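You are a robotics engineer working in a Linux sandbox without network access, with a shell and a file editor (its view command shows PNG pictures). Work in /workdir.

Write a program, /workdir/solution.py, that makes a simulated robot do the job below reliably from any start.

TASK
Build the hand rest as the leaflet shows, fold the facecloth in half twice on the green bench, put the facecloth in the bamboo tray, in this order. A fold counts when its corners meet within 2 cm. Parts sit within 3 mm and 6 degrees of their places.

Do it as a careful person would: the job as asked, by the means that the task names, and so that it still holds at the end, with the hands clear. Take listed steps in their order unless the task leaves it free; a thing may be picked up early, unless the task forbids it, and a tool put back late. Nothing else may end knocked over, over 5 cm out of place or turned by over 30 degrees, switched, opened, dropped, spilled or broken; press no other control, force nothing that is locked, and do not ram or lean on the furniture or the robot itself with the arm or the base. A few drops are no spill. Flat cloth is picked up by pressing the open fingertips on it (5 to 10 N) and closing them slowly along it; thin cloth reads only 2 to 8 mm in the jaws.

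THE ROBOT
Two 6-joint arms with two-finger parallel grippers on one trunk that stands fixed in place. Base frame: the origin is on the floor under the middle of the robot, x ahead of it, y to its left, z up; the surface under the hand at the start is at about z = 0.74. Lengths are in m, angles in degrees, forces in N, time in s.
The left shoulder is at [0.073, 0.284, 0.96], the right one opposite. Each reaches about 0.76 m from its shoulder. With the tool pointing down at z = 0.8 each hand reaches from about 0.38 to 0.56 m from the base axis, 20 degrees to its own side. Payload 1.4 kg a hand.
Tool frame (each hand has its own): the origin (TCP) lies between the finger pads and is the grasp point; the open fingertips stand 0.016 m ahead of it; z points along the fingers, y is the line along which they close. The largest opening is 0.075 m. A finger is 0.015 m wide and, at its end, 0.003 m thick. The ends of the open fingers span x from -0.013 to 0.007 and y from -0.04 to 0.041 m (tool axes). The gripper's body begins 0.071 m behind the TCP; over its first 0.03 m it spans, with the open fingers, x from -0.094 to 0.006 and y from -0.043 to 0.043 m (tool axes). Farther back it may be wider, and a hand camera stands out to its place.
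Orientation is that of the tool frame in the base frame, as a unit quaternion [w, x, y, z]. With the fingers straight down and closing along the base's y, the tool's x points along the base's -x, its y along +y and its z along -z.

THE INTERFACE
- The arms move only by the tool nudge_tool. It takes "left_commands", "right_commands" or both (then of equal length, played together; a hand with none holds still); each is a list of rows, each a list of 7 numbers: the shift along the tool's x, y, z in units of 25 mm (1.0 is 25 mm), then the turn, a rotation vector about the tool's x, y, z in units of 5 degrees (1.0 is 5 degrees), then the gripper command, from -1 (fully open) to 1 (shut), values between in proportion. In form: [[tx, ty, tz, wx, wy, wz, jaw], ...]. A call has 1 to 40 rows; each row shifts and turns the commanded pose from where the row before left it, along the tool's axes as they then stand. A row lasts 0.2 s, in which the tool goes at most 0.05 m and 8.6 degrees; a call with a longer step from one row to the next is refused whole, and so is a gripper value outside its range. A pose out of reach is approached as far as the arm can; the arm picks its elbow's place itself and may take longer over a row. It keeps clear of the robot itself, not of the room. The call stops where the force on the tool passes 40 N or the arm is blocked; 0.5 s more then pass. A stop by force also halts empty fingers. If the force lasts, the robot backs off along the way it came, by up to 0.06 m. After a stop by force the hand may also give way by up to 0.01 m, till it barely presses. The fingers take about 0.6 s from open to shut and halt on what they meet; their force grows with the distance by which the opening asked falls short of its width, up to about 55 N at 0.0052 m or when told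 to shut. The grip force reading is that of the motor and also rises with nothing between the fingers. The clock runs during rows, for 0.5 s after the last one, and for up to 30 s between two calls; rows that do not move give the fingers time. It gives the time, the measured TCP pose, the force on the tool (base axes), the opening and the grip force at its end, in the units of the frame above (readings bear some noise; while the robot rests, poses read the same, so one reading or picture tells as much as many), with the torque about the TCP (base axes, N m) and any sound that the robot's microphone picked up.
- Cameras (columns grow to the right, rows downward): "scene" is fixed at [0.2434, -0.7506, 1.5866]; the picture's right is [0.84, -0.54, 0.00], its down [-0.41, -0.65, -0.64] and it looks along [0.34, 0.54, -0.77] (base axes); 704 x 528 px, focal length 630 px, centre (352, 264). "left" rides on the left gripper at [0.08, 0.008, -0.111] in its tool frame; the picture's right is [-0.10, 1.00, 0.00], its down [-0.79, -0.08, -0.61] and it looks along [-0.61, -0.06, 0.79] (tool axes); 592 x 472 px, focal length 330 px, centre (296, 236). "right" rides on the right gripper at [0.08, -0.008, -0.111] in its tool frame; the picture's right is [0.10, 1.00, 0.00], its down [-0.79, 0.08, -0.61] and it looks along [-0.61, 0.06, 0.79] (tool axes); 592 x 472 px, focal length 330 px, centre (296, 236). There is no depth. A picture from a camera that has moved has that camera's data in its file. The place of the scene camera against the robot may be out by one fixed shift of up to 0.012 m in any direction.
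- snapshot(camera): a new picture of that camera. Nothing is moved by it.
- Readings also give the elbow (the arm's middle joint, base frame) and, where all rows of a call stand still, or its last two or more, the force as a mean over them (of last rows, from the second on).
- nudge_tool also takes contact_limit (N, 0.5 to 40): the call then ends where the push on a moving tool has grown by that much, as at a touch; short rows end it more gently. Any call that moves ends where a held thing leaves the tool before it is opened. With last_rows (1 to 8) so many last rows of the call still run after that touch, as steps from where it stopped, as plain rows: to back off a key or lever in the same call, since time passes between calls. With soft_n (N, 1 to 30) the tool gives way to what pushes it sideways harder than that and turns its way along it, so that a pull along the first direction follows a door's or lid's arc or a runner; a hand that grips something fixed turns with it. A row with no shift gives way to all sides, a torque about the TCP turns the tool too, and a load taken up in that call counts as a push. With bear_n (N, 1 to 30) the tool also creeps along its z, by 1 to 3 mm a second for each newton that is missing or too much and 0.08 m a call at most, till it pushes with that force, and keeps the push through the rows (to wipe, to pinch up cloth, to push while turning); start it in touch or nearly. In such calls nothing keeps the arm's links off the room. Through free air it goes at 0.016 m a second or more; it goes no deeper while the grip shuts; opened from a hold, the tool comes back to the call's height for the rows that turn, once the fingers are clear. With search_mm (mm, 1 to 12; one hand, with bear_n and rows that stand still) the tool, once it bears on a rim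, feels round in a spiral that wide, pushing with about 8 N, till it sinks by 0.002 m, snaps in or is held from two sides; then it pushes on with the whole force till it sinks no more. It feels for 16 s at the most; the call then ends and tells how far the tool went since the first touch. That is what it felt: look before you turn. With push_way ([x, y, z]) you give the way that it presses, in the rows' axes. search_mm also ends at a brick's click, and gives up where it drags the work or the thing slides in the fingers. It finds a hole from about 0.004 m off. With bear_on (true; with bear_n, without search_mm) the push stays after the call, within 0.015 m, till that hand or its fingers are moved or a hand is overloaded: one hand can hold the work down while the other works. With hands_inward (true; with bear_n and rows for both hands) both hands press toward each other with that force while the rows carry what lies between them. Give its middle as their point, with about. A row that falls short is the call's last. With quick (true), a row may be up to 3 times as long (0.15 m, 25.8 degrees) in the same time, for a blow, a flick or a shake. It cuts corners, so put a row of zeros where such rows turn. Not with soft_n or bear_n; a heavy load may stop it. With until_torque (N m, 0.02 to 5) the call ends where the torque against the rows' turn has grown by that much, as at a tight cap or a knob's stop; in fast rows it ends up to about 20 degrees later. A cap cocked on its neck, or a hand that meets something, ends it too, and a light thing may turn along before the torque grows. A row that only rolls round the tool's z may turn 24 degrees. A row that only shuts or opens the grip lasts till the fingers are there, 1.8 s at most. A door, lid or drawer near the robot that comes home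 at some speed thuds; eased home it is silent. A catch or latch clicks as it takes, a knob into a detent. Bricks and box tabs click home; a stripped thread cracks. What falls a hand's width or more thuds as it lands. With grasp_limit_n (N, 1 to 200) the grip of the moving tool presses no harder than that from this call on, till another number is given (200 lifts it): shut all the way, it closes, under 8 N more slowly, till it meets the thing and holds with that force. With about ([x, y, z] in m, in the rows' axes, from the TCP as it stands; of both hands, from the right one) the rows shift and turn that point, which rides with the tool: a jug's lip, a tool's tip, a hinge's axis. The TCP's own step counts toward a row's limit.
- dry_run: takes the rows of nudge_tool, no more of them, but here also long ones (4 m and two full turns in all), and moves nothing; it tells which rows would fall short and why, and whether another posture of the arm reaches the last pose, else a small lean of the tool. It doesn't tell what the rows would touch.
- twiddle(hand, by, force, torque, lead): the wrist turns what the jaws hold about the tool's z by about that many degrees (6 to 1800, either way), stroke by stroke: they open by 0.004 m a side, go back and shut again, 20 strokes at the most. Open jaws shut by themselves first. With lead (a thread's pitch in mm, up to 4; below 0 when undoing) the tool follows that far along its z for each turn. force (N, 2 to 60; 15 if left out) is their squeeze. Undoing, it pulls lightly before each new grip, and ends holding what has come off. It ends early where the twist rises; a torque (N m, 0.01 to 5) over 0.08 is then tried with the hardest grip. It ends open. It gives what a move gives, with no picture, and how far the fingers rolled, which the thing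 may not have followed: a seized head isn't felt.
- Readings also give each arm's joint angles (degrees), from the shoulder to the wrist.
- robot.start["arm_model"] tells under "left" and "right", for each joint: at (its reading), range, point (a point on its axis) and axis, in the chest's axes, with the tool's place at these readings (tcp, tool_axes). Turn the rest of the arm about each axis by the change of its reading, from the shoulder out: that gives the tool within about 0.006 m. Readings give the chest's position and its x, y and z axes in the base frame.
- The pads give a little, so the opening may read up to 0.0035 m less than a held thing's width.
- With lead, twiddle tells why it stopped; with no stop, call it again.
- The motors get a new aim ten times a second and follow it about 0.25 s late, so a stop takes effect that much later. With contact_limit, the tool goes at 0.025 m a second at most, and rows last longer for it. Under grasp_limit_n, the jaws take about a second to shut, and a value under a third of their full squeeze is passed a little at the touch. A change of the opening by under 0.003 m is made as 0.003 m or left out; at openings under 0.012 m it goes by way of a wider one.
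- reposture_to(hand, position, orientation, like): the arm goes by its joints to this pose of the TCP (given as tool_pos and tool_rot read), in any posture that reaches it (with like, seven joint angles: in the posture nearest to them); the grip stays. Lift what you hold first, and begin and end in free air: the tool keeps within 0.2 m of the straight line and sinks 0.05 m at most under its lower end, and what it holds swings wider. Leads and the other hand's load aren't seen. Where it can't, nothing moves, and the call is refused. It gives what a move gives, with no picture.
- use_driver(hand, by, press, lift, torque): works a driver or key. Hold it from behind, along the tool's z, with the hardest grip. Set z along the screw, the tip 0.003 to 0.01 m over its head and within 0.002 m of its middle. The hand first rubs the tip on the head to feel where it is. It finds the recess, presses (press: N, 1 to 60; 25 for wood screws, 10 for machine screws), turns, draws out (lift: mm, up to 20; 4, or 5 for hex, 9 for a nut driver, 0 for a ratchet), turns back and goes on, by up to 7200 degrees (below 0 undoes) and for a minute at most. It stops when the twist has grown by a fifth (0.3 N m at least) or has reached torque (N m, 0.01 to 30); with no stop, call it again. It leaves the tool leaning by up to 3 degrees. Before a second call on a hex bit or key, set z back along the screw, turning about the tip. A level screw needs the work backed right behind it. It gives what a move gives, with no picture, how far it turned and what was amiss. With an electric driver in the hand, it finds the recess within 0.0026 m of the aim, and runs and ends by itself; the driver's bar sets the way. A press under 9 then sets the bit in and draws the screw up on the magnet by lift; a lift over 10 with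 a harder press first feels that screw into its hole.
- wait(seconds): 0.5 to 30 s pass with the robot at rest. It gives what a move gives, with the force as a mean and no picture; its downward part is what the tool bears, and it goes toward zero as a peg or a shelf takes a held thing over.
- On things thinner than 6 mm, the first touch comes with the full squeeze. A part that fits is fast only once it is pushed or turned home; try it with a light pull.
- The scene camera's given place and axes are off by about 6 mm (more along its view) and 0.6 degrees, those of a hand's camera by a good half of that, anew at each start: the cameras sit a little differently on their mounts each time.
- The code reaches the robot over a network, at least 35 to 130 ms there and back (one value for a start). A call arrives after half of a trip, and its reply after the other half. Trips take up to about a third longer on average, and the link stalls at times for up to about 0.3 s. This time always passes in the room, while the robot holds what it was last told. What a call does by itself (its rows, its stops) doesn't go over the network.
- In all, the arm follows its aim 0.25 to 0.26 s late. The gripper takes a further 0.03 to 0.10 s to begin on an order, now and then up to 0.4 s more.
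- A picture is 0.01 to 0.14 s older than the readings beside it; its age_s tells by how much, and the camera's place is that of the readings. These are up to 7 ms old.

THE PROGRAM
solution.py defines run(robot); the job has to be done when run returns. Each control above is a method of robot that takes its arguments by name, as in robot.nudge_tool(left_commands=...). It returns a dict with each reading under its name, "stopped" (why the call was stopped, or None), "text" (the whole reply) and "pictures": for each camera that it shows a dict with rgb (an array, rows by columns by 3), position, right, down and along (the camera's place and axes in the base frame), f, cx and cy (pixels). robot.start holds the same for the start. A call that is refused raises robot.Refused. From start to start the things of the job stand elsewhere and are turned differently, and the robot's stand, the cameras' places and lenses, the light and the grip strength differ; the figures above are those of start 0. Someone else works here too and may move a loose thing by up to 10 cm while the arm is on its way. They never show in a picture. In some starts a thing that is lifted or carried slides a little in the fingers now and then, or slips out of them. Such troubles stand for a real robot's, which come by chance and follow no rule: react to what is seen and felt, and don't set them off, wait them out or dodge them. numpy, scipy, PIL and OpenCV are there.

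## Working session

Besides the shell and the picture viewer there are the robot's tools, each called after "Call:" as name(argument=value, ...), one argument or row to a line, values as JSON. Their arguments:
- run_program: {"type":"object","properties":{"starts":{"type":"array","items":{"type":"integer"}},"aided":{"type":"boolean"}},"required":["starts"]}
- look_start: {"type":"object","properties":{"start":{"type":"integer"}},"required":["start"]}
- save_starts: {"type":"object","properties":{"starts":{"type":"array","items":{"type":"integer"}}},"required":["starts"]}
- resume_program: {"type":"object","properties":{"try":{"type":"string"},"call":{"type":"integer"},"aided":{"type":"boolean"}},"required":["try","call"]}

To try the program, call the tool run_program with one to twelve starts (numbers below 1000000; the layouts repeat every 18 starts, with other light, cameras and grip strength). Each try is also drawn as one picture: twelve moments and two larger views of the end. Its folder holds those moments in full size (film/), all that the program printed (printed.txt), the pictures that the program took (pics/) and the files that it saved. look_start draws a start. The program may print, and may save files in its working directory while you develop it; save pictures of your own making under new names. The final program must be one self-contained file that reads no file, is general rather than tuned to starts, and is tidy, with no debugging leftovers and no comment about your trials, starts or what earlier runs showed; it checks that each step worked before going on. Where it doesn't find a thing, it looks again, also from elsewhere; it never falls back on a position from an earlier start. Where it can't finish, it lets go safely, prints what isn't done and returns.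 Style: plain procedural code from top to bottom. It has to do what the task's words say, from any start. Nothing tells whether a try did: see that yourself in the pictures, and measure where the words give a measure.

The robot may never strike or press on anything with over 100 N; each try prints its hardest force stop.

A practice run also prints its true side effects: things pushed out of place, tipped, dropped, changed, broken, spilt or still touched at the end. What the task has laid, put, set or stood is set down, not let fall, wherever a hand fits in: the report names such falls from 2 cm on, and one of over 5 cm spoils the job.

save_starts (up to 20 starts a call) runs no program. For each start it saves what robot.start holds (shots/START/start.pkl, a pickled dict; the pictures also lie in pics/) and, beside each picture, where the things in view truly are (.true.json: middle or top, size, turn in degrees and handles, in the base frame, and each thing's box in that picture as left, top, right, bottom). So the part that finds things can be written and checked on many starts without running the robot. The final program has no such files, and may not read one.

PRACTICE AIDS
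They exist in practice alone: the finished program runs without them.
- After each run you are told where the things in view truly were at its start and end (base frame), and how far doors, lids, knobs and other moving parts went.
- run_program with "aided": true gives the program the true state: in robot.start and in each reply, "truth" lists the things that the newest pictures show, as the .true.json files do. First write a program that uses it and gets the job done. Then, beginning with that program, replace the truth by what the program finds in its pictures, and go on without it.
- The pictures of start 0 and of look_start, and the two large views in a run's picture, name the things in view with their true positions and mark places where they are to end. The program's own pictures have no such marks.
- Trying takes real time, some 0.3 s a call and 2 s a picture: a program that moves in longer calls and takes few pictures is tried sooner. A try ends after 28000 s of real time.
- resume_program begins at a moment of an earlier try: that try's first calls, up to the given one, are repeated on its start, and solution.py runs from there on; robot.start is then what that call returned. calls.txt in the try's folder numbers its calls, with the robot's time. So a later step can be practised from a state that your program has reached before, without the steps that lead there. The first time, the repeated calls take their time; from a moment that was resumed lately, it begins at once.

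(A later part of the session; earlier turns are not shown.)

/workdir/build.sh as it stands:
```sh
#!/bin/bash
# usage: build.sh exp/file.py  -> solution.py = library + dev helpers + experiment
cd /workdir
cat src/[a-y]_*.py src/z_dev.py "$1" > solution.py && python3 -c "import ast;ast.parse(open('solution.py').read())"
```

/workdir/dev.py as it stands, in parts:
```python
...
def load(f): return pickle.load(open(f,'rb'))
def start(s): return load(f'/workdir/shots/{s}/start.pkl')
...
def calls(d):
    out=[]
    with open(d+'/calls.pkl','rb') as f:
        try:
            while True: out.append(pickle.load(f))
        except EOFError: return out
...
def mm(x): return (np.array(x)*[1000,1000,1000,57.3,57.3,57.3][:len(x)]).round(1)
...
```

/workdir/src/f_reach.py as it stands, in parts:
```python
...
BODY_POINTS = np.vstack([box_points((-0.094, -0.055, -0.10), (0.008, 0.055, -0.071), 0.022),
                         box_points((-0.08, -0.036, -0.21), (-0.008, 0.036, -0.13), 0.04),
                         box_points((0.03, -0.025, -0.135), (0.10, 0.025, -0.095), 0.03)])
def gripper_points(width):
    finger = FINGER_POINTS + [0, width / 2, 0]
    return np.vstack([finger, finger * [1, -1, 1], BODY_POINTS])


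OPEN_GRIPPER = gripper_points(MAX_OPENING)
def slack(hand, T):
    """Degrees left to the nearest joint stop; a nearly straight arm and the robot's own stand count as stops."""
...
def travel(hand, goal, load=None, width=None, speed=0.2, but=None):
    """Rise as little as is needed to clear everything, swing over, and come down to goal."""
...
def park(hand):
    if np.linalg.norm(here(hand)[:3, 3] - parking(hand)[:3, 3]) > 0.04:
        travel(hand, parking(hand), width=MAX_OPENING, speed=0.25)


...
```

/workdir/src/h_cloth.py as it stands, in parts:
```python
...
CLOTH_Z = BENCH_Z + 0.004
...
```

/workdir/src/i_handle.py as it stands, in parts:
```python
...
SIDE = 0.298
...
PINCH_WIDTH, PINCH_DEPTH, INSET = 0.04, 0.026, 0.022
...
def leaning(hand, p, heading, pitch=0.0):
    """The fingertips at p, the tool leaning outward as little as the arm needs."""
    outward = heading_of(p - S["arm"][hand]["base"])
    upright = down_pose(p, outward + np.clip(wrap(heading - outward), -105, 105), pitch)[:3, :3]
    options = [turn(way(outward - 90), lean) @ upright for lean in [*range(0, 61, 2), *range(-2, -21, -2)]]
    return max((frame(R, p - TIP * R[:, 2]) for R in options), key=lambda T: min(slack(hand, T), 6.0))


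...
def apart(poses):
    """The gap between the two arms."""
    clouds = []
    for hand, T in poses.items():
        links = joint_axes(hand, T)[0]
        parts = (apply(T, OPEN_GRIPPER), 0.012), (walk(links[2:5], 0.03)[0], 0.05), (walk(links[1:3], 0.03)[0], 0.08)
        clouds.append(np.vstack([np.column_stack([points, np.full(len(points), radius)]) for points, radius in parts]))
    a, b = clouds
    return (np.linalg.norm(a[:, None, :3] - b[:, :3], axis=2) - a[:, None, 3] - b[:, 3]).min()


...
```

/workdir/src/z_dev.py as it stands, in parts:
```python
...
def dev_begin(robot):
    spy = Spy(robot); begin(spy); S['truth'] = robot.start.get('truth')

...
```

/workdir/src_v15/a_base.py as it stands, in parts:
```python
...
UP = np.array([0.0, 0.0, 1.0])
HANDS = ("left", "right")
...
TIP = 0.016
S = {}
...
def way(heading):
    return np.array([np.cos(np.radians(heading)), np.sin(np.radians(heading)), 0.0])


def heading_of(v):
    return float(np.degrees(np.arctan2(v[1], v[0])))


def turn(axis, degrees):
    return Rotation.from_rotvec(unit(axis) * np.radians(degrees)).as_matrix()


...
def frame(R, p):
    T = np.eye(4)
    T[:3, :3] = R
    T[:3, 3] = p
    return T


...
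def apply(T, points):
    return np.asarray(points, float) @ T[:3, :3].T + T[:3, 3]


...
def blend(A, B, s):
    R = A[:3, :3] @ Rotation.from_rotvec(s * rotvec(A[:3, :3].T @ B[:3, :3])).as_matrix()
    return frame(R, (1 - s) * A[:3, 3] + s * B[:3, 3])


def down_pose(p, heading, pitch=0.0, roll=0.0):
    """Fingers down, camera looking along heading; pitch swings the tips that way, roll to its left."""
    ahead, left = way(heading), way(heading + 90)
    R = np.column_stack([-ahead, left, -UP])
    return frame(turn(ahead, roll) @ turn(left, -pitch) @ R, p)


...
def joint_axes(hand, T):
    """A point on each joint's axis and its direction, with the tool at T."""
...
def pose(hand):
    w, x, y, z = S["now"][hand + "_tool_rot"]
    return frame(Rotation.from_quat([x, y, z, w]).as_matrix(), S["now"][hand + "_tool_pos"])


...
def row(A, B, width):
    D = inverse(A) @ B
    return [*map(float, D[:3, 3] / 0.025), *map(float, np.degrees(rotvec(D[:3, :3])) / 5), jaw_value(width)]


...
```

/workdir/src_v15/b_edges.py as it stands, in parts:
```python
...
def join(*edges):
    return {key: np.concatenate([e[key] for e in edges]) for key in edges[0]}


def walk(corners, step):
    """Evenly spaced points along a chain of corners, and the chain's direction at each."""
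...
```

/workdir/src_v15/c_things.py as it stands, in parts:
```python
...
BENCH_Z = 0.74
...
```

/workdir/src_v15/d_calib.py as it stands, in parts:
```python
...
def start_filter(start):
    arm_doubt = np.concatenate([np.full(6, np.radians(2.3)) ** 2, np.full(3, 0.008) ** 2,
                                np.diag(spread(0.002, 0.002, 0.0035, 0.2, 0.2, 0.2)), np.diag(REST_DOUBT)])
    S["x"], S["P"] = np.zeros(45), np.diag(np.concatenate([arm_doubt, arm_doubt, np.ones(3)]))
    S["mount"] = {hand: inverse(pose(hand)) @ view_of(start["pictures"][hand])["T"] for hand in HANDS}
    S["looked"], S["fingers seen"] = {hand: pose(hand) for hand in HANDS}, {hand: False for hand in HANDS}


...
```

```bash
cd /workdir; grep -E '^(swing|lay|up|narrow)' runs/027_start0/printed.txt | cut -c1-150; python3 - <<'EOF'
exec(open('/workdir/dev.py').read())
import re
for c in calls('/workdir/runs/027_start0'):
    t=c['reply']['text']
    if 'reach' in t or c['reply']['stopped']:
        print(c['reply']['t'], c['reply']['stopped'], [l for l in t.splitlines() if not re.match(r'^(t|left_|right_|chest)',l)])
EOF
```

```text
swing gap 60 now 59 miss [[-0.4, -0.4, -0.5], [-0.2, 0.4, -2.4]] F [[-1.0, -0.7, -1.5], [1.6, 1.1, 0.3]] 
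swing gap 29 now 30 miss [[-0.7, 1.5, 0.5], [-1.3, 0.4, -1.8]] F [[-6.2, 1.2, -3.4], [1.1, 2.0, 1.6]] 
swing gap 29 now 26 miss [[-2.1, 1.6, 0.8], [-0.4, 1.3, -2.1]] F [[-2.3, 1.6, -0.8], [0.6, 0.7, 0.3]] 
lay 20 0.039 gap 6 now 19 miss [[-1.7, -25.7, 25.9], [-0.3, -27.4, 22.6]] F [[-0.6, 0.3, -0.6], [0.6, 1.6, 0.8]] t: 22.5
lay 20 0.18 gap -38 now 18 miss [[-6.1, -153.9, 130.1], [-0.1, -152.2, 132.0]] F [[-5.6, 2.8, -2.5], [-1.5, -4.0, -0.8]] t: 23.5
lay 20 0.06 gap -43 now 18 miss [[-4.9, -33.9, 178.3], [-1.7, -36.0, 172.0]] F [[-0.5, -0.9, 0.5], [0.3, 0.6, 1.0]] t: 24.3
lay 10 0.039 gap 7 now 13 miss [[1.9, 1.9, 2.3], [-3.2, -1.5, 0.2]] F [[-0.3, 0.1, -0.2], [-1.2, -2.0, -0.2]] 
lay 10 0.18 gap -24 now 8 miss [[-4.1, -124.5, 101.8], [2.6, -127.2, 103.5]] F [[-2.4, 0.4, -0.3], [3.2, 5.4, 1.9]] t: 26.8
lay 10 0.06 gap -24 now 8 miss [[-3.0, -4.6, 138.5], [0.4, -8.7, 127.8]] F [[2.6, -1.2, 1.1], [1.6, 4.8, 1.5]] t: 27.9
lay 0 0.039 gap -9 now -8 miss [[0.2, 0.6, -1.9], [-1.8, 1.4, -1.8]] F [[4.8, -2.1, 1.4], [-2.8, -4.8, -2.6]] 
lay 0 0.18 gap -6 now 6 miss [[-1.4, -57.7, 47.5], [0.6, -52.4, 44.1]] F [[4.6, -0.5, 1.6], [3.2, 3.9, 1.4]] t: 31.1
lay 0 0.06 gap -12 now 3 miss [[-1.0, 34.3, 54.9], [-4.1, 29.1, 38.3]] F [[-3.0, 0.9, -0.3], [-3.3, -4.9, -1.1]] t: 32.6
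up gap 118 now 117 miss [[0.9, -0.6, -4.4], [1.1, -0.4, -3.8]] F [[6.4, -1.2, 2.0], [0.8, 1.7, 0.7]] 
up gap 170 now 171 miss [[1.1, 0.5, -1.8], [-0.6, -3.0, -3.1]] F [[-0.1, -2.1, -0.2], [0.4, 0.2, 0.5]] 
narrow 30 0.14 gap 40 now 46 miss [[1.7, 1.4, -0.6], [-0.5, -5.5, -0.1]] F [[-1.0, -0.2, -0.3], [-0.5, -1.1, -0.2]] 
narrow 30 0.106 gap 6 now 12 miss [[0.3, 0.5, -0.6], [-0.5, -5.5, 0.1]] F [[-0.5, 0.4, -0.3], [-1.0, -0.5, -0.9]] 
narrow 26 0.106 gap -11 now -5 miss [[-0.1, 0.2, -1.7], [0.0, -3.9, 0.4]] F [[0.0, -0.1, -0.3], [-0.3, -0.9, 0.2]] 
narrow 22 0.106 gap -21 now -15 miss [[-1.7, 5.6, -3.4], [-0.7, -11.7, -2.6]] F [[-0.7, 2.2, -0.4], [-2.3, -4.5, -0.4]] 
narrow 18 0.106 gap -23 now -20 miss [[-3.7, 13.5, -3.8], [-1.7, -20.5, -2.9]] F [[0.3, 5.7, -0.5], [-3.7, -8.6, 0.0]] 
narrow 14 0.106 gap -19 now -16 miss [[-4.5, 18.4, -4.4], [-3.1, -26.6, -4.0]] F [[0.8, 0.0, -0.2], [-0.2, 0.7, 0.8]] t: 47.4
22.5 stopped in row 7 (left hand): the arm was blocked (arm near the other arm); the commanded pose is now the measured one ['left hand out of reach, approached as far as the arm can: row 6 (row 6: the arm would meet the other arm; short by 0.011 m and 1.0 degrees)', 'right hand out of reach, approached as far as the arm can: row 6 (row 6: the arm would meet the other arm; short by 0.011 m and 1.0 degrees)', "left joints allow a turn about the tool's z of: [20.0, -90.0]", "right joints allow a turn about the tool's z of: [60.0, -10.0]", 'stops so far: 1', 'stopped in row 7 (left hand): the arm was blocked (arm near the other arm); the commanded pose is now the measured one']
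23.5 None ['left hand out of reach, approached as far as the arm can: row 2 (row 2: the arm would meet the other arm; short by 0.016 m and 2.0 degrees)', 'right hand out of reach, approached as far as the arm can: row 2 (row 2: the arm would meet the other arm; short by 0.011 m and 1.0 degrees)', "left joints allow a turn about the tool's z of: [0.0, -100.0]", "right joints allow a turn about the tool's z of: [50.0, 0.0]", 'stops so far: 1']
24.3 None ['left hand out of reach, approached as far as the arm can: row 1 (row 1: the arm would meet the other arm; short by 0.004 m and 0.0 degrees)', "left joints allow a turn about the tool's z of: [0.0, -100.0]", "right joints allow a turn about the tool's z of: [50.0, 0.0]", 'stops so far: 1']
26.8 None ['left hand out of reach, approached as far as the arm can: row 2 (row 2: the arm would meet the other arm; short by 0.01 m and 1.0 degrees)', 'right hand out of reach, approached as far as the arm can: row 2 (row 2: the arm would meet the other arm; short by 0.012 m and 1.0 degrees)', "left joints allow a turn about the tool's z of: [0.0, -100.0]", "right joints allow a turn about the tool's z of: [50.0, 0.0]", 'stops so far: 1']
27.9 None ['left hand out of reach, approached as far as the arm can: row 2 (row 2: the arm would meet the other arm; short by 0.011 m and 1.0 degrees)', "left joints allow a turn about the tool's z of: [10.0, -100.0]", "right joints allow a turn about the tool's z of: [50.0, 0.0]", 'stops so far: 1']
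31.1 None ['left hand out of reach, approached as far as the arm can: row 6 (row 6: the arm would meet the other arm; short by 0.005 m and 1.0 degrees)', "left joints allow a turn about the tool's z of: [0.0, -110.0]", "right joints allow a turn about the tool's z of: [50.0, 0.0]", 'stops so far: 1']
32.6 None ['left hand out of reach, approached as far as the arm can: row 4 (row 4: the arm would meet the other arm; short by 0.015 m and 0.0 degrees)', "left joints allow a turn about the tool's z of: [0.0, -100.0]", "right joints allow a turn about the tool's z of: [60.0, 0.0]", 'stops so far: 1']
47.4 stopped in row 2 (left hand): the arm was blocked (hand on the other arm); the commanded pose is now the measured one ["left joints allow a turn about the tool's z of: [40.0, -200.0]", "right joints allow a turn about the tool's z of: [160.0, -80.0]", 'stops so far: 2', 'stopped in row 2 (left hand): the arm was blocked (hand on the other arm); the commanded pose is now the measured one']
```

```bash
cd /workdir; cat > exp/e19.py <<'EOF'
import re
def lean2(hand, p, heading, pitch, lean):
    outward = heading_of(p - S["arm"][hand]["base"])
    R = turn(way(outward - 90), lean) @ down_pose(p, heading, pitch)[:3, :3]
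    return frame(R, p - TIP * R[:, 2])
def run(robot):
    dev_begin(robot); start_filter(S['robot'].start)
    S.update(loose=[], built={}, bamboo={}, bench=0, cloth=None)
    park('right'); park('left')
    S['jaw'] = dict(left=0.0, right=0.0)
    travel('left', leaning('left', np.array([0.5, 0.3, 0.9]), 0)); travel('right', leaning('right', np.array([0.3, -0.1, 0.9]), 0))
    rng = np.random.default_rng(0); out = []
    while len(out) < 150:
        yaw = rng.uniform(-25, 20); c = np.array([rng.uniform(0.27, 0.34), rng.uniform(0.02, 0.33), BENCH_Z + rng.uniform(0.01, 0.25)])
        P = dict(right=lean2('right', c, yaw, rng.uniform(-10, 15), rng.uniform(0, 45)), left=lean2('left', c + 0.254 * way(yaw), yaw, rng.uniform(-10, 10), rng.uniform(0, 45)))
        if min(slack(h, P[h]) for h in HANDS) < 3 or apart(P) > 0.015: continue
        paths = {h: [blend(S['aim'][h], P[h], s) for s in np.r_[np.linspace(0.1, 0.5, 6), np.linspace(0.5, 1, 35)[1:]]] for h in HANDS}
        r = robot.dry_run(**{h + '_commands': [row(A, B, 0) for A, B in zip([S['aim'][h]] + p, p)] for h, p in paths.items()})
        out.append((paths, r['text']))
    pickle.dump(out, open('dry.pkl', 'wb'))
EOF
./build.sh exp/e19.py
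```

```text
(no output)
```

Call:
run_program(
  starts=[0],
  aided=true,
)

```text
start 0: the program ran to its end; ended at 24 s after 154 calls; force stops 0; side effects: none; picture: runs/028_start0/film.png
truly, at the start (base frame, m): walnut bridge middle [0.447, -0.419, 0.756], turned 155.0 degrees; brass leg middle [0.553, -0.314, 0.782], turned -26.0 degrees; brass leg middle [0.473, -0.275, 0.782], turned -26.0 degrees; wrist cushion middle [0.532, -0.375, 0.759], turned 152.0 degrees; wrist cushion middle [0.429, -0.325, 0.759], turned 156.0 degrees; facecloth middle [0.479, 0.193, 0.755], its own corners [[0.428, 0.248, 0.743], [0.363, 0.136, 0.752], [0.596, 0.139, 0.743], [0.561, 0.338, 0.746]], 48% lying open; green bench top [0.578, -0.053, 0.74], turned -90.0 degrees; bamboo tray top [0.471, -0.369, 0.747], turned 154.0 degrees; bamboo tray middle [0.458, -0.396, 0.751], turned 154.0 degrees
truly, at the end (base frame, m): walnut bridge middle [0.447, -0.419, 0.756], turned 155.0 degrees; brass leg middle [0.553, -0.314, 0.782], turned -26.0 degrees; brass leg middle [0.473, -0.275, 0.782], turned -26.0 degrees; wrist cushion middle [0.532, -0.375, 0.759], turned 152.0 degrees; wrist cushion middle [0.429, -0.325, 0.759], turned 156.0 degrees; facecloth middle [0.479, 0.193, 0.755], its own corners [[0.428, 0.248, 0.743], [0.363, 0.136, 0.752], [0.596, 0.139, 0.743], [0.561, 0.338, 0.746]], 48% lying open; green bench top [0.578, -0.053, 0.74], turned -90.0 degrees; bamboo tray top [0.471, -0.369, 0.747], turned 154.0 degrees; bamboo tray middle [0.458, -0.396, 0.751], turned 154.0 degrees
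```

```bash
cd /workdir; python3 - <<'EOF'
import pickle
o=pickle.load(open('runs/028_start0/dry.pkl','rb'))
for p,t in o[:4]: print(t[:500]); print('--')
EOF
```

```text
every row is in reach
--
right hand would fall short: row 30 (row 30: the arm would meet the other arm; short by 0.004 m and 0.0 degrees; another posture of the arm reaches the last pose)
--
every row is in reach
--
every row is in reach
--
```

```bash
cd /workdir; cat > exp/k31.py <<'EOF'
exec(open('/workdir/dev.py').read())
import re
S['x']=np.zeros(45)
o=load('runs/028_start0/dry.pkl')
def parts(hand,T):
    L=joint_axes(hand,T)[0]
    return dict(up=walk(L[1:3],0.01)[0],fore=walk(L[2:4],0.01)[0],link=walk(L[3:5],0.01)[0],neck=walk(np.array([L[4],apply(T,[-0.044,0,-0.1])]),0.01)[0],grip=apply(T,OPEN_GRIPPER))
def dists(P):
    a,b=parts('left',P['left']),parts('right',P['right'])
    return {(i,j):np.linalg.norm(a[i][:,None]-b[j],axis=2).min() for i in a for j in b}
rows=[];free=[]
for p,t in o:
    m=re.search(r'row (\d+): the arm would meet the other',t)
    if m:
        k=int(m.group(1))-1; P={h:p[h][k] for h in HANDS}; d=dists(P); key=sorted(d,key=lambda k:d[k]+0.04*(k.count('grip')))[:2]
        rows.append((key[0],round(d[key[0]]*1000),key[1],round(d[key[1]]*1000),round(apart(P)*1000)))
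    elif 'every' in t:
        P={h:p[h][-1] for h in HANDS}; free.append((dists(P),apart(P)))
    else: print(t[:150])
for r in sorted(rows)[::2]: print(r)
print(len(free), 'free; least', {k:round(1000*min(f[0][k] for f in free)) for k in free[0][0]}, sorted(round(f[1]*1000) for f in free)[:10])
print(S['arm']['left']['links'],S['arm']['left']['wrist'])
EOF
python3 exp/k31.py
```

```text
(('fore', 'link'), 84, ('fore', 'fore'), 89, -16)
(('grip', 'grip'), 23, ('link', 'grip'), 66, -1)
(('grip', 'grip'), 29, ('fore', 'grip'), 80, 5)
(('grip', 'grip'), 31, ('fore', 'neck'), 117, 6)
(('up', 'grip'), 45, ('grip', 'grip'), 9, -46)
(('up', 'grip'), 48, ('up', 'link'), 127, -44)
138 free; least {('up', 'up'): 329, ('up', 'fore'): 132, ('up', 'link'): 113, ('up', 'neck'): 113, ('up', 'grip'): 38, ('fore', 'up'): 307, ('fore', 'fore'): 57, ('fore', 'link'): 49, ('fore', 'neck'): 88, ('fore', 'grip'): 20, ('link', 'up'): 333, ('link', 'fore'): 95, ('link', 'link'): 86, ('link', 'neck'): 92, ('link', 'grip'): 35, ('neck', 'up'): 357, ('neck', 'fore'): 151, ('neck', 'link'): 123, ('neck', 'neck'): 122, ('neck', 'grip'): 69, ('grip', 'up'): 294, ('grip', 'fore'): 86, ('grip', 'link'): 59, ('grip', 'neck'): 52, ('grip', 'grip'): 2} [-52, -49, -45, -45, -45, -37, -31, -28, -28, -25]
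[np.float64(0.2639930550107619), np.float64(0.25225566383958953), np.float64(0.07405085910175732)] [-0.044   0.0001 -0.1663]
```

```bash
cd /workdir; cat > exp/e19.py <<'EOF'
import re
def lean2(hand, p, heading, pitch, lean):
    outward = heading_of(p - S["arm"][hand]["base"])
    R = turn(way(outward - 90), lean) @ down_pose(p, heading, pitch)[:3, :3]
    return frame(R, p - TIP * R[:, 2])
def run(robot):
    dev_begin(robot); start_filter(S['robot'].start)
    S.update(loose=[], built={}, bamboo={}, bench=0, cloth=None)
    park('right'); park('left')
    S['jaw'] = dict(left=0.0, right=0.0)
    travel('right', leaning('right', np.array([0.26, -0.2, 0.9]), 0))
    rng = np.random.default_rng(0); out = []
    for p in ([0.55, 0.05, 1.04], [0.55, 0.12, 0.96], [0.55, 0.25, 0.84], [0.55, 0.15, 0.81], [0.55, 0.07, 0.79]):
        travel('left', leaning('left', np.array(p), 0)); robot.wait(seconds=0.5)
        n = 0
        while n < 25:
            yaw = rng.uniform(-25, 20); c = np.array(p) + [rng.uniform(-0.3, -0.2), rng.uniform(-0.03, 0.12), rng.uniform(-0.02, 0.05)]
            P = dict(right=lean2('right', c, yaw, rng.uniform(-10, 15), rng.uniform(0, 45)), left=pose('left'))
            if slack('right', P['right']) < 3 or apart(P) > 0.0: continue
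            path = [blend(S['aim']['right'], P['right'], s) for s in np.r_[np.linspace(0.1, 0.5, 6), np.linspace(0.5, 1, 35)[1:]]]
            r = robot.dry_run(right_commands=[row(A, B, 0) for A, B in zip([S['aim']['right']] + path, path)])
            out.append((dict(right=path, left=[pose('left')] * 40), r['text'])); n += 1
    pickle.dump(out, open('dry.pkl', 'wb'))
EOF
./build.sh exp/e19.py; sed -i 's/028_start0/029_start0/' exp/k31.py
```

```text
(no output)
```

Call:
run_program(
  starts=[0],
  aided=true,
)

```text
start 0: the program ran to its end; ended at 34 s after 138 calls; force stops 0; side effects: none; picture: runs/029_start0/film.png
truly, at the start (base frame, m): walnut bridge middle [0.447, -0.419, 0.756], turned 155.0 degrees; brass leg middle [0.553, -0.314, 0.782], turned -26.0 degrees; brass leg middle [0.473, -0.275, 0.782], turned -26.0 degrees; wrist cushion middle [0.532, -0.375, 0.759], turned 152.0 degrees; wrist cushion middle [0.429, -0.325, 0.759], turned 156.0 degrees; facecloth middle [0.479, 0.193, 0.755], its own corners [[0.428, 0.248, 0.743], [0.363, 0.136, 0.752], [0.596, 0.139, 0.743], [0.561, 0.338, 0.746]], 48% lying open; green bench top [0.578, -0.053, 0.74], turned -90.0 degrees; bamboo tray top [0.471, -0.369, 0.747], turned 154.0 degrees; bamboo tray middle [0.458, -0.396, 0.751], turned 154.0 degrees
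truly, at the end (base frame, m): walnut bridge middle [0.447, -0.419, 0.756], turned 155.0 degrees; brass leg middle [0.553, -0.314, 0.782], turned -26.0 degrees; brass leg middle [0.473, -0.275, 0.782], turned -26.0 degrees; wrist cushion middle [0.532, -0.375, 0.759], turned 152.0 degrees; wrist cushion middle [0.429, -0.325, 0.759], turned 156.0 degrees; facecloth middle [0.479, 0.193, 0.755], its own corners [[0.428, 0.248, 0.743], [0.363, 0.136, 0.752], [0.596, 0.139, 0.743], [0.561, 0.338, 0.746]], 48% lying open; green bench top [0.578, -0.053, 0.74], turned -90.0 degrees; bamboo tray top [0.471, -0.369, 0.747], turned 154.0 degrees; bamboo tray middle [0.458, -0.396, 0.751], turned 154.0 degrees; hand rest leaflet middle [0.779, -0.225, 0.873], turned -81.0 degrees
```

```bash
cd /workdir; python3 exp/k31.py | cut -c1-700
```

```text
(('fore', 'grip'), 48, ('grip', 'grip'), 28, -14)
(('fore', 'grip'), 56, ('fore', 'neck'), 116, -11)
(('fore', 'grip'), 57, ('up', 'grip'), 74, -18)
(('fore', 'grip'), 61, ('grip', 'grip'), 27, -1)
(('fore', 'grip'), 72, ('grip', 'grip'), 52, 11)
(('fore', 'grip'), 80, ('up', 'grip'), 89, -3)
(('fore', 'grip'), 91, ('up', 'grip'), 96, 4)
(('fore', 'grip'), 92, ('up', 'grip'), 103, 11)
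(('fore', 'grip'), 95, ('up', 'grip'), 98, 7)
(('fore', 'grip'), 108, ('grip', 'grip'), 82, 35)
(('fore', 'grip'), 116, ('grip', 'grip'), 76, 32)
(('grip', 'grip'), 3, ('fore', 'grip'), 47, -41)
(('grip', 'grip'), 8, ('grip', 'neck'), 48, -16)
(('grip', 'grip'), 9, ('fore', 'grip'), 59, -15)
(('grip', 'grip'), 15, ('grip', 'neck'), 72, -9)
(('grip', 'grip'), 22, ('fore', 'grip'), 63, -3)
(('grip', 'grip'), 29, ('fore', 'link'), 113, 5)
(('grip', 'grip'), 35, ('fore', 'grip'), 91, 11)
(('grip', 'grip'), 40, ('grip', 'neck'), 94, 4)
(('grip', 'grip'), 44, ('fore', 'grip'), 91, 20)
(('grip', 'grip'), 51, ('fore', 'link'), 160, 27)
(('grip', 'grip'), 53, ('fore', 'grip'), 101, 29)
(('grip', 'grip'), 59, ('fore', 'grip'), 108, 22)
(('grip', 'grip'), 72, ('up', 'grip'), 116, 24)
(('up', 'grip'), 53, ('up', 'neck'), 140, -39)
(('up', 'grip'), 57, ('fore', 'grip'), 86, -34)
(('up', 'grip'), 71, ('up', 'neck'), 140, -19)
(('up', 'grip'), 72, ('grip', 'grip'), 60, -18)
(('up', 'grip'), 75, ('up', 'neck'), 134, -17)
(('up', 'grip'), 77, ('fore', 'grip'), 100, -14)
(('up', 'grip'), 82, ('up', 'neck'), 131, -10)
(('up', 'grip'), 89, ('fore', 'grip'), 96, -3)
(('up', 'grip'), 93, ('fore', 'link'), 135, 1)
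(('up', 'grip'), 94, ('up', 'neck'), 147, 3)
58 free; least {('up', 'up'): 326, ('up', 'fore'): 124, ('up', 'link'): 119, ('up', 'neck'): 137, ('up', 'grip'): 55, ('fore', 'up'): 324, ('fore', 'fore'): 91, ('fore', 'link'): 86, ('fore', 'neck'): 102, ('fore', 'grip'): 30, ('link', 'up'): 397, ('link', 'fore'): 182, ('link', 'link'): 154, ('link', 'neck'): 143, ('link', 'grip'): 74, ('neck', 'up'): 425, ('neck', 'fore'): 208, ('neck', 'link'): 168, ('neck', 'neck'): 144, ('neck', 'grip'): 79, ('grip', 'up'): 329, ('grip', 'fore'): 139, ('grip', 'link'): 77, ('grip', 'neck'): 46, ('grip', 'grip'): 2} [-37, -29, -27, -25, -23, -22, -22, -22, -21, -21]
[np.float64(0.2639930550107619), np.float64(0.25225566383958953), np.float64(0.07405085910175732)] [-0.044   0.0001 -0.1663]
```

```bash
cd /workdir; cat > exp/k32.py <<'EOF'
exec(open('/workdir/dev.py').read())
import re
S['x']=np.zeros(45)
o=load('runs/029_start0/dry.pkl')
B=[];F=[]
for p,t in o:
    m=re.search(r'row (\d+): the arm would meet the other',t)
    if m:
        k=int(m.group(1))-1; B.append({h:p[h][k] for h in HANDS})
        if k>7: F.append({h:p[h][k-1] for h in HANDS})
    elif 'every' in t: F.append({h:p[h][-1] for h in HANDS})
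def pts(hand,T):
    L,A=joint_axes(hand,T)
    return L,A
for P in sorted(B,key=apart)[-12:]:
    L,A=pts('left',P['left']); R,_=pts('right',P['right'])
    print(round(apart(P)*1000),'L elbow',mm(L[2]),'j4',mm(L[3]),'wr',mm(L[4]),'| R j4',mm(R[3]),'wr',mm(R[4]),'cam',mm(apply(P['right'],[0.08,0,-0.111])), 'Lcam',mm(apply(P['left'],[0.08,0,-0.111])), 'Rbody',mm(apply(P['right'],[-0.094,0,-0.09])))
print(S['arm']['left']['kink'], start(0)['left_elbow'], joint_axes('left',pose('left'))[0])
EOF
python3 exp/k32.py | sed 's/\. / /g; s/  */ /g'
```

```text
20 L elbow [ 307.5 231.1 1076.2] j4 [ 550.5 163.6 1071.3] wr [563 160.1 998.4] | R j4 [ 307 52.2 1101.3] wr [ 323.5 75.8 1033.2] cam [212.6 76.1 954.9] Lcam [450 156.7 923.3] Rbody [383.1 111.9 974.3]
22 L elbow [ 307.5 231.1 1076.2] j4 [ 550.5 163.6 1071.3] wr [563 160.1 998.4] | R j4 [ 301.8 53.4 1105.7] wr [ 314.2 71.5 1035 ] cam [191.5 98.7 983.7] Lcam [450 156.7 923.3] Rbody [365.5 94.2 963.1]
23 L elbow [ 297 199.1 1074.8] j4 [ 527.7 101 1047 ] wr [546.6 93 975.8] | R j4 [ 243.2 52.2 1065.3] wr [252.9 70.7 994.3] cam [154.1 125.4 918.9] Lcam [440.3 84.8 891.8] Rbody [318.6 66.3 931.3]
23 L elbow [ 249.2 236.5 1153.4] j4 [ 481.9 158.5 1211.3] wr [ 513.4 147.9 1145.1] | R j4 [ 254.1 66.8 1205.2] wr [ 258.6 75.2 1131.8] cam [ 155.1 121.6 1057.2] Lcam [ 423.9 134.5 1043.8] Rbody [ 319.2 60.7 1065.3]
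24 L elbow [ 307.5 231.1 1076.2] j4 [ 550.5 163.6 1071.3] wr [563 160.1 998.4] | R j4 [ 292.7 60 1105.4] wr [ 301.1 73 1033 ] cam [176.9 101.5 986.3] Lcam [450 156.7 923.3] Rbody [349 87.1 956.7]
26 L elbow [ 297 199.1 1074.8] j4 [ 527.7 101 1047 ] wr [546.6 93 975.8] | R j4 [ 304.7 44.3 1099.9] wr [ 308.9 50.2 1026.2] cam [185.2 66.4 972.7] Lcam [440.3 84.8 891.8] Rbody [358.7 55.7 950 ]
27 L elbow [ 307.5 231.1 1076.2] j4 [ 550.5 163.6 1071.3] wr [563 160.1 998.4] | R j4 [ 284.6 59.9 1096 ] wr [ 295.5 77.4 1024.9] cam [189.1 124.8 955.1] Lcam [450 156.7 923.3] Rbody [358.1 78.2 958.5]
29 L elbow [ 307.5 231.1 1076.2] j4 [ 550.5 163.6 1071.3] wr [563 160.1 998.4] | R j4 [ 309.4 46.9 1123.4] wr [ 321.4 63.6 1052.3] cam [209.1 77.9 977.3] Lcam [450 156.7 923.3] Rbody [384.1 79.1 987.9]
32 L elbow [ 307.5 231.1 1076.2] j4 [ 550.5 163.6 1071.3] wr [563 160.1 998.4] | R j4 [ 272.7 61.8 1101.1] wr [ 282.6 78.6 1029.7] cam [172.9 91.8 950.9] Lcam [450 156.7 923.3] Rbody [347.4 91 966.8]
35 L elbow [ 297 199.1 1074.8] j4 [ 527.7 101 1047 ] wr [546.6 93 975.8] | R j4 [ 257.9 19.5 1098.5] wr [ 269.3 37.9 1027.8] cam [163.1 28.3 943.8] Lcam [440.3 84.8 891.8] Rbody [333.4 62.4 967.6]
39 L elbow [ 307.5 231.1 1076.2] j4 [ 550.5 163.6 1071.3] wr [563 160.1 998.4] | R j4 [ 308.6 57.8 1121.2] wr [ 313.8 65.4 1047.8] cam [190.9 51.5 991.9] Lcam [450 156.7 923.3] Rbody [361.4 87.1 973.1]
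43 L elbow [ 297 199.1 1074.8] j4 [ 527.7 101 1047 ] wr [546.6 93 975.8] | R j4 [ 278.5 19.6 1099.5] wr [ 288.9 34.9 1027.9] cam [175.8 60.7 957.5] Lcam [440.3 84.8 891.8] Rbody [350.1 43.6 960.8]
13.78680051194356 [0.1601, 0.1759, 1.1839] [[ 0.0599 0.3 0.96 ]
 [ 0.0724 0.2844 0.96 ]
 [ 0.1597 0.1759 1.1843]
 [ 0.3159 -0.0183 1.2231]
 [ 0.3161 -0.0185 1.1491]
 [ 0.3161 -0.0185 1.1491]]
```

View /workdir/runs/027_start0/film.png

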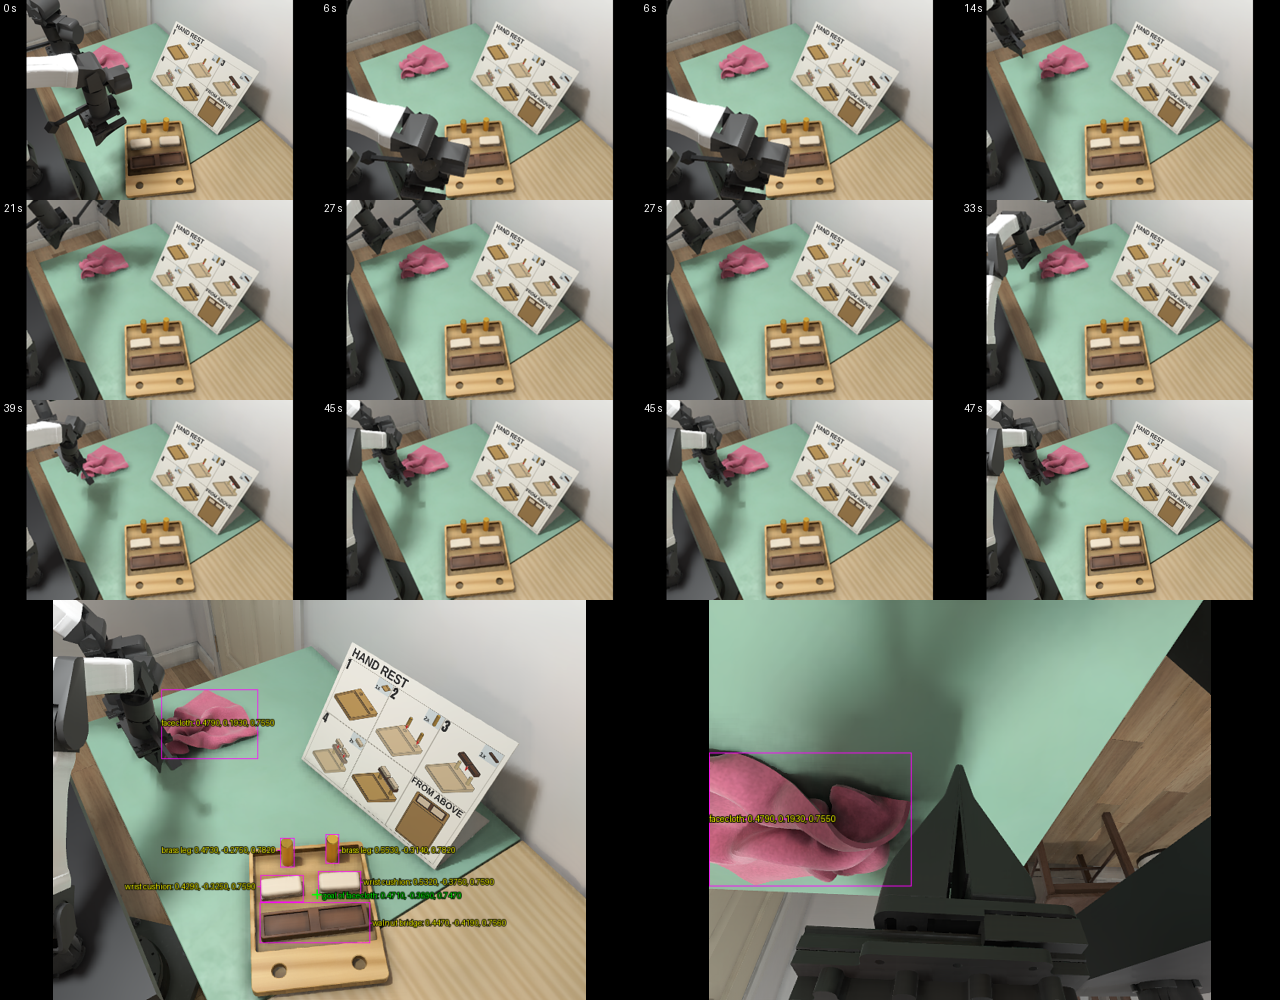

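```bash
cd /workdir; cat >> exp/k32.py <<'EOF'
def cloud(hand,T,d,rm,rf,ru,rg):
    L,A=joint_axes(hand,T)
    parts=(apply(T,OPEN_GRIPPER[len(OPEN_GRIPPER)-len(BODY_POINTS):]),rg),(walk(L[2:5],0.03)[0],rf),(walk(L[1:3],0.03)[0],ru),(L[4]-np.outer([0.5*d,d],A[4]),rm)
    return np.vstack([np.column_stack([p,np.full(len(p),r)]) for p,r in parts])
def gap(P,*k):
    a,b=[cloud(h,P[h],*k) for h in HANDS]
    return (np.linalg.norm(a[:,None,:3]-b[:,:3],axis=2)-a[:,None,3]-b[:,3]).min()
L,A=joint_axes('right',B[0]['right']); print('axis5',A[4], 'az',heading_of(L[4]-L[0]))
res=[]
for d in (0.05,0.07,0.09):
  for rm in (0.03,0.045,0.06):
    for rf in (0.035,0.05):
      for ru in (0.05,0.07):
        k=(d,rm,rf,ru,0.005)
        gb=np.array([gap(P,*k) for P in B]); gf=np.array([gap(P,*k) for P in F[::2]])
        res.append((round(gb.std()*1000,1),k,round(gb.max()*1000),round(gb.mean()*1000),round(gb.min()*1000),round(gf.min()*1000)))
for r in sorted(res)[:6]: print(r)
EOF
python3 exp/k32.py | tail -7
```

```text
axis5 [-0.366  -0.7732 -0.5179] az 64.67161082787169
(np.float64(12.2), (0.07, 0.03, 0.035, 0.05, 0.005), 34, 9, -14, -16)
(np.float64(12.3), (0.05, 0.045, 0.035, 0.05, 0.005), 36, 10, -11, -12)
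(np.float64(12.3), (0.05, 0.045, 0.05, 0.07, 0.005), 21, -7, -31, -27)
(np.float64(12.3), (0.07, 0.03, 0.05, 0.07, 0.005), 18, -9, -31, -31)
(np.float64(12.4), (0.05, 0.06, 0.035, 0.05, 0.005), 23, -3, -26, -27)
(np.float64(12.4), (0.05, 0.06, 0.05, 0.07, 0.005), 6, -21, -41, -42)
```

```bash
cd /workdir; python3 - <<'EOF'
import re
s=open('src/i_handle.py').read()
s=s.replace('''        links = joint_axes(hand, T)[0]
        parts = (apply(T, OPEN_GRIPPER), 0.012), (walk(links[2:5], 0.03)[0], 0.05), (walk(links[1:3], 0.03)[0], 0.08)
''','''        links, axes = joint_axes(hand, T)
        parts = ((apply(T, gripper_points(0.045)), 0.01), (walk(links[2:5], 0.03)[0], 0.05), (walk(links[1:3], 0.03)[0], 0.07),
                 (links[4] - np.outer([0.025, 0.05], axes[4]), 0.06))
''')
open('src/i_handle.py','w').write(s)
EOF
cat > exp/k30.py <<'EOF'
exec(open('/workdir/dev.py').read())
S['x']=np.zeros(45)
def lean_of(T): return np.degrees(np.arccos(-T[2,2]))
def lean2(hand, p, heading, pitch, roll):
    outward = heading_of(p - S["arm"][hand]["base"])
    upright = down_pose(p, heading, pitch, roll)[:3, :3]
    options = [turn(way(outward - 90), lean) @ upright for lean in [*range(0, 61, 2), *range(-2, -21, -2)]]
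    return max((frame(R, p - TIP * R[:, 2]) for R in options), key=lambda T: min(slack(hand, T), 6.0))
def test(x0,y0,yaw,roll,pl=0,rl=0):
    a,l=way(yaw),way(yaw+90); c0=np.array([x0,y0,CLOTH_Z])
    out=[]
    for s,z in ((-0.036,0.305),(-0.016,0.265),(0.039,0.225),(0.109,0.165),(0.18,0.095),(0.12,0.075),(0.06,0.055),(0.016,0.009)):
        P={'right':lean2('right',c0+INSET*a+s*l+z*UP,yaw,0,roll),'left':lean2('left',c0+(SIDE-INSET)*a+s*l+z*UP,yaw,pl,rl)}
        out.append('%d/%d g%d'%(lean_of(P['left']),lean_of(P['right']),1000*apart(P))+('!' if min(slack(h,P[h]) for h in P)<5 else ''))
    print(x0,y0,yaw,'roll',roll,pl,rl,' | '.join(out))
for p in ((0.28,0.0,0),(0.28,0.05,0),(0.28,0.12,0),(0.28,0.05,15),(0.28,0.10,-10)):
    for roll in (20,30,40): test(*p,roll)
    test(*p,30,0,-20)
EOF
python3 exp/k30.py
```

```text
0.28 0.0 0 roll 20 0 0 50/21 g19 | 42/20 g4 | 34/20 g-7 | 21/20 g-5 | 12/20 g-7 | 14/20 g7 | 17/20 g1 | 21/20 g-3
0.28 0.0 0 roll 30 0 0 50/29 g25 | 42/29 g12 | 34/29 g0 | 21/29 g-4 | 12/29 g12 | 14/29 g8 | 17/29 g2 | 21/29 g-3
0.28 0.0 0 roll 40 0 0 50/39 g31 | 42/39 g24 | 34/39 g9 | 21/39 g-3 | 12/39 g14 | 14/39 g12 | 17/39 g7 | 21/39 g3
0.28 0.0 0 roll 30 0 -20 53/29 g59 | 47/29 g48 | 39/29 g31 | 29/29 g21 | 24/29 g25 | 25/29 g26 | 27/29 g26 | 29/29 g27
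0.28 0.05 0 roll 20 0 0 44/21 g11 | 37/20 g-2 | 29/20 g-13 | 17/20 g-16 | 9/25 g-10 | 12/20 g1 | 14/20 g6 | 15/20 g5
0.28 0.05 0 roll 30 0 0 44/29 g15 | 37/29 g3 | 29/29 g-7 | 17/29 g1 | 9/29 g3 | 12/29 g12 | 14/29 g8 | 15/29 g5
0.28 0.05 0 roll 40 0 0 44/39 g25 | 37/39 g14 | 29/39 g-1 | 17/39 g1 | 9/39 g17 | 12/39 g15 | 14/39 g12 | 15/39 g10
0.28 0.05 0 roll 30 0 -20 48/29 g49 | 42/29 g38 | 36/29 g25 | 27/29 g20 | 22/29 g20 | 23/29 g28 | 24/29 g29 | 25/29 g27
0.28 0.12 0 roll 20 0 0 39/25 g8 | 34/20 g-4 | 25/23 g-9 | 15/29 g-14 | 9/39 g-6 | 8/25 g-14 | 9/20 g3 | 9/20 g7
0.28 0.12 0 roll 30 0 0 39/29 g6 | 34/29 g0 | 25/29 g-13 | 15/29 g-9 | 9/39 g1 | 8/29 g2 | 9/29 g12 | 9/29 g12
0.28 0.12 0 roll 40 0 0 39/39 g14 | 34/39 g4 | 25/39 g-11 | 15/39 g3 | 9/41 g14 | 8/39 g22 | 9/39 g19 | 9/39 g19
0.28 0.12 0 roll 30 0 -20 45/29 g40 | 39/29 g29 | 33/29 g19 | 25/29 g17 | 22/39 g11 | 22/29 g23 | 23/29 g27 | 22/29 g31
0.28 0.05 15 roll 20 0 0 38/25 g14 | 31/21 g-7 | 20/20 g0 | 8/20 g2 | 0/23 g5 | 0/20 g11 | 3/20 g3 | 8/20 g0
0.28 0.05 15 roll 30 0 0 38/31 g13 | 31/29 g-3 | 20/29 g0 | 8/29 g9 | 0/29 g18 | 0/29 g15 | 3/29 g10 | 8/29 g10
0.28 0.05 15 roll 40 0 0 38/39 g23 | 31/39 g11 | 20/39 g7 | 8/39 g24 | 0/39 g31 | 0/39 g29 | 3/39 g27 | 8/39 g26
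0.28 0.05 15 roll 30 0 -20 43/31 g44 | 35/29 g30 | 26/29 g29 | 20/29 g41 | 20/29 g41 | 20/29 g41 | 20/29 g41 | 20/29 g41
0.28 0.1 -10 roll 20 0 0 43/20 g-11 | 37/20 g-16 | 29/20 g-33 | 21/23 g-39 | 15/33 g-18 | 15/20 g-21 | 15/20 g-7 | 15/20 g4
0.28 0.1 -10 roll 30 0 0 43/29 g10 | 37/29 g0 | 29/29 g-10 | 21/29 g-20 | 15/33 g-15 | 15/29 g0 | 15/29 g4 | 15/29 g4
0.28 0.1 -10 roll 40 0 0 43/39 g15 | 37/39 g7 | 29/39 g-2 | 21/39 g-7 | 15/39 g2 | 15/39 g2 | 15/39 g4 | 15/39 g5
0.28 0.1 -10 roll 30 0 -20 48/29 g42 | 42/29 g32 | 37/29 g21 | 30/29 g10 | 26/33 g5 | 26/29 g14 | 26/29 g18 | 27/29 g20
```

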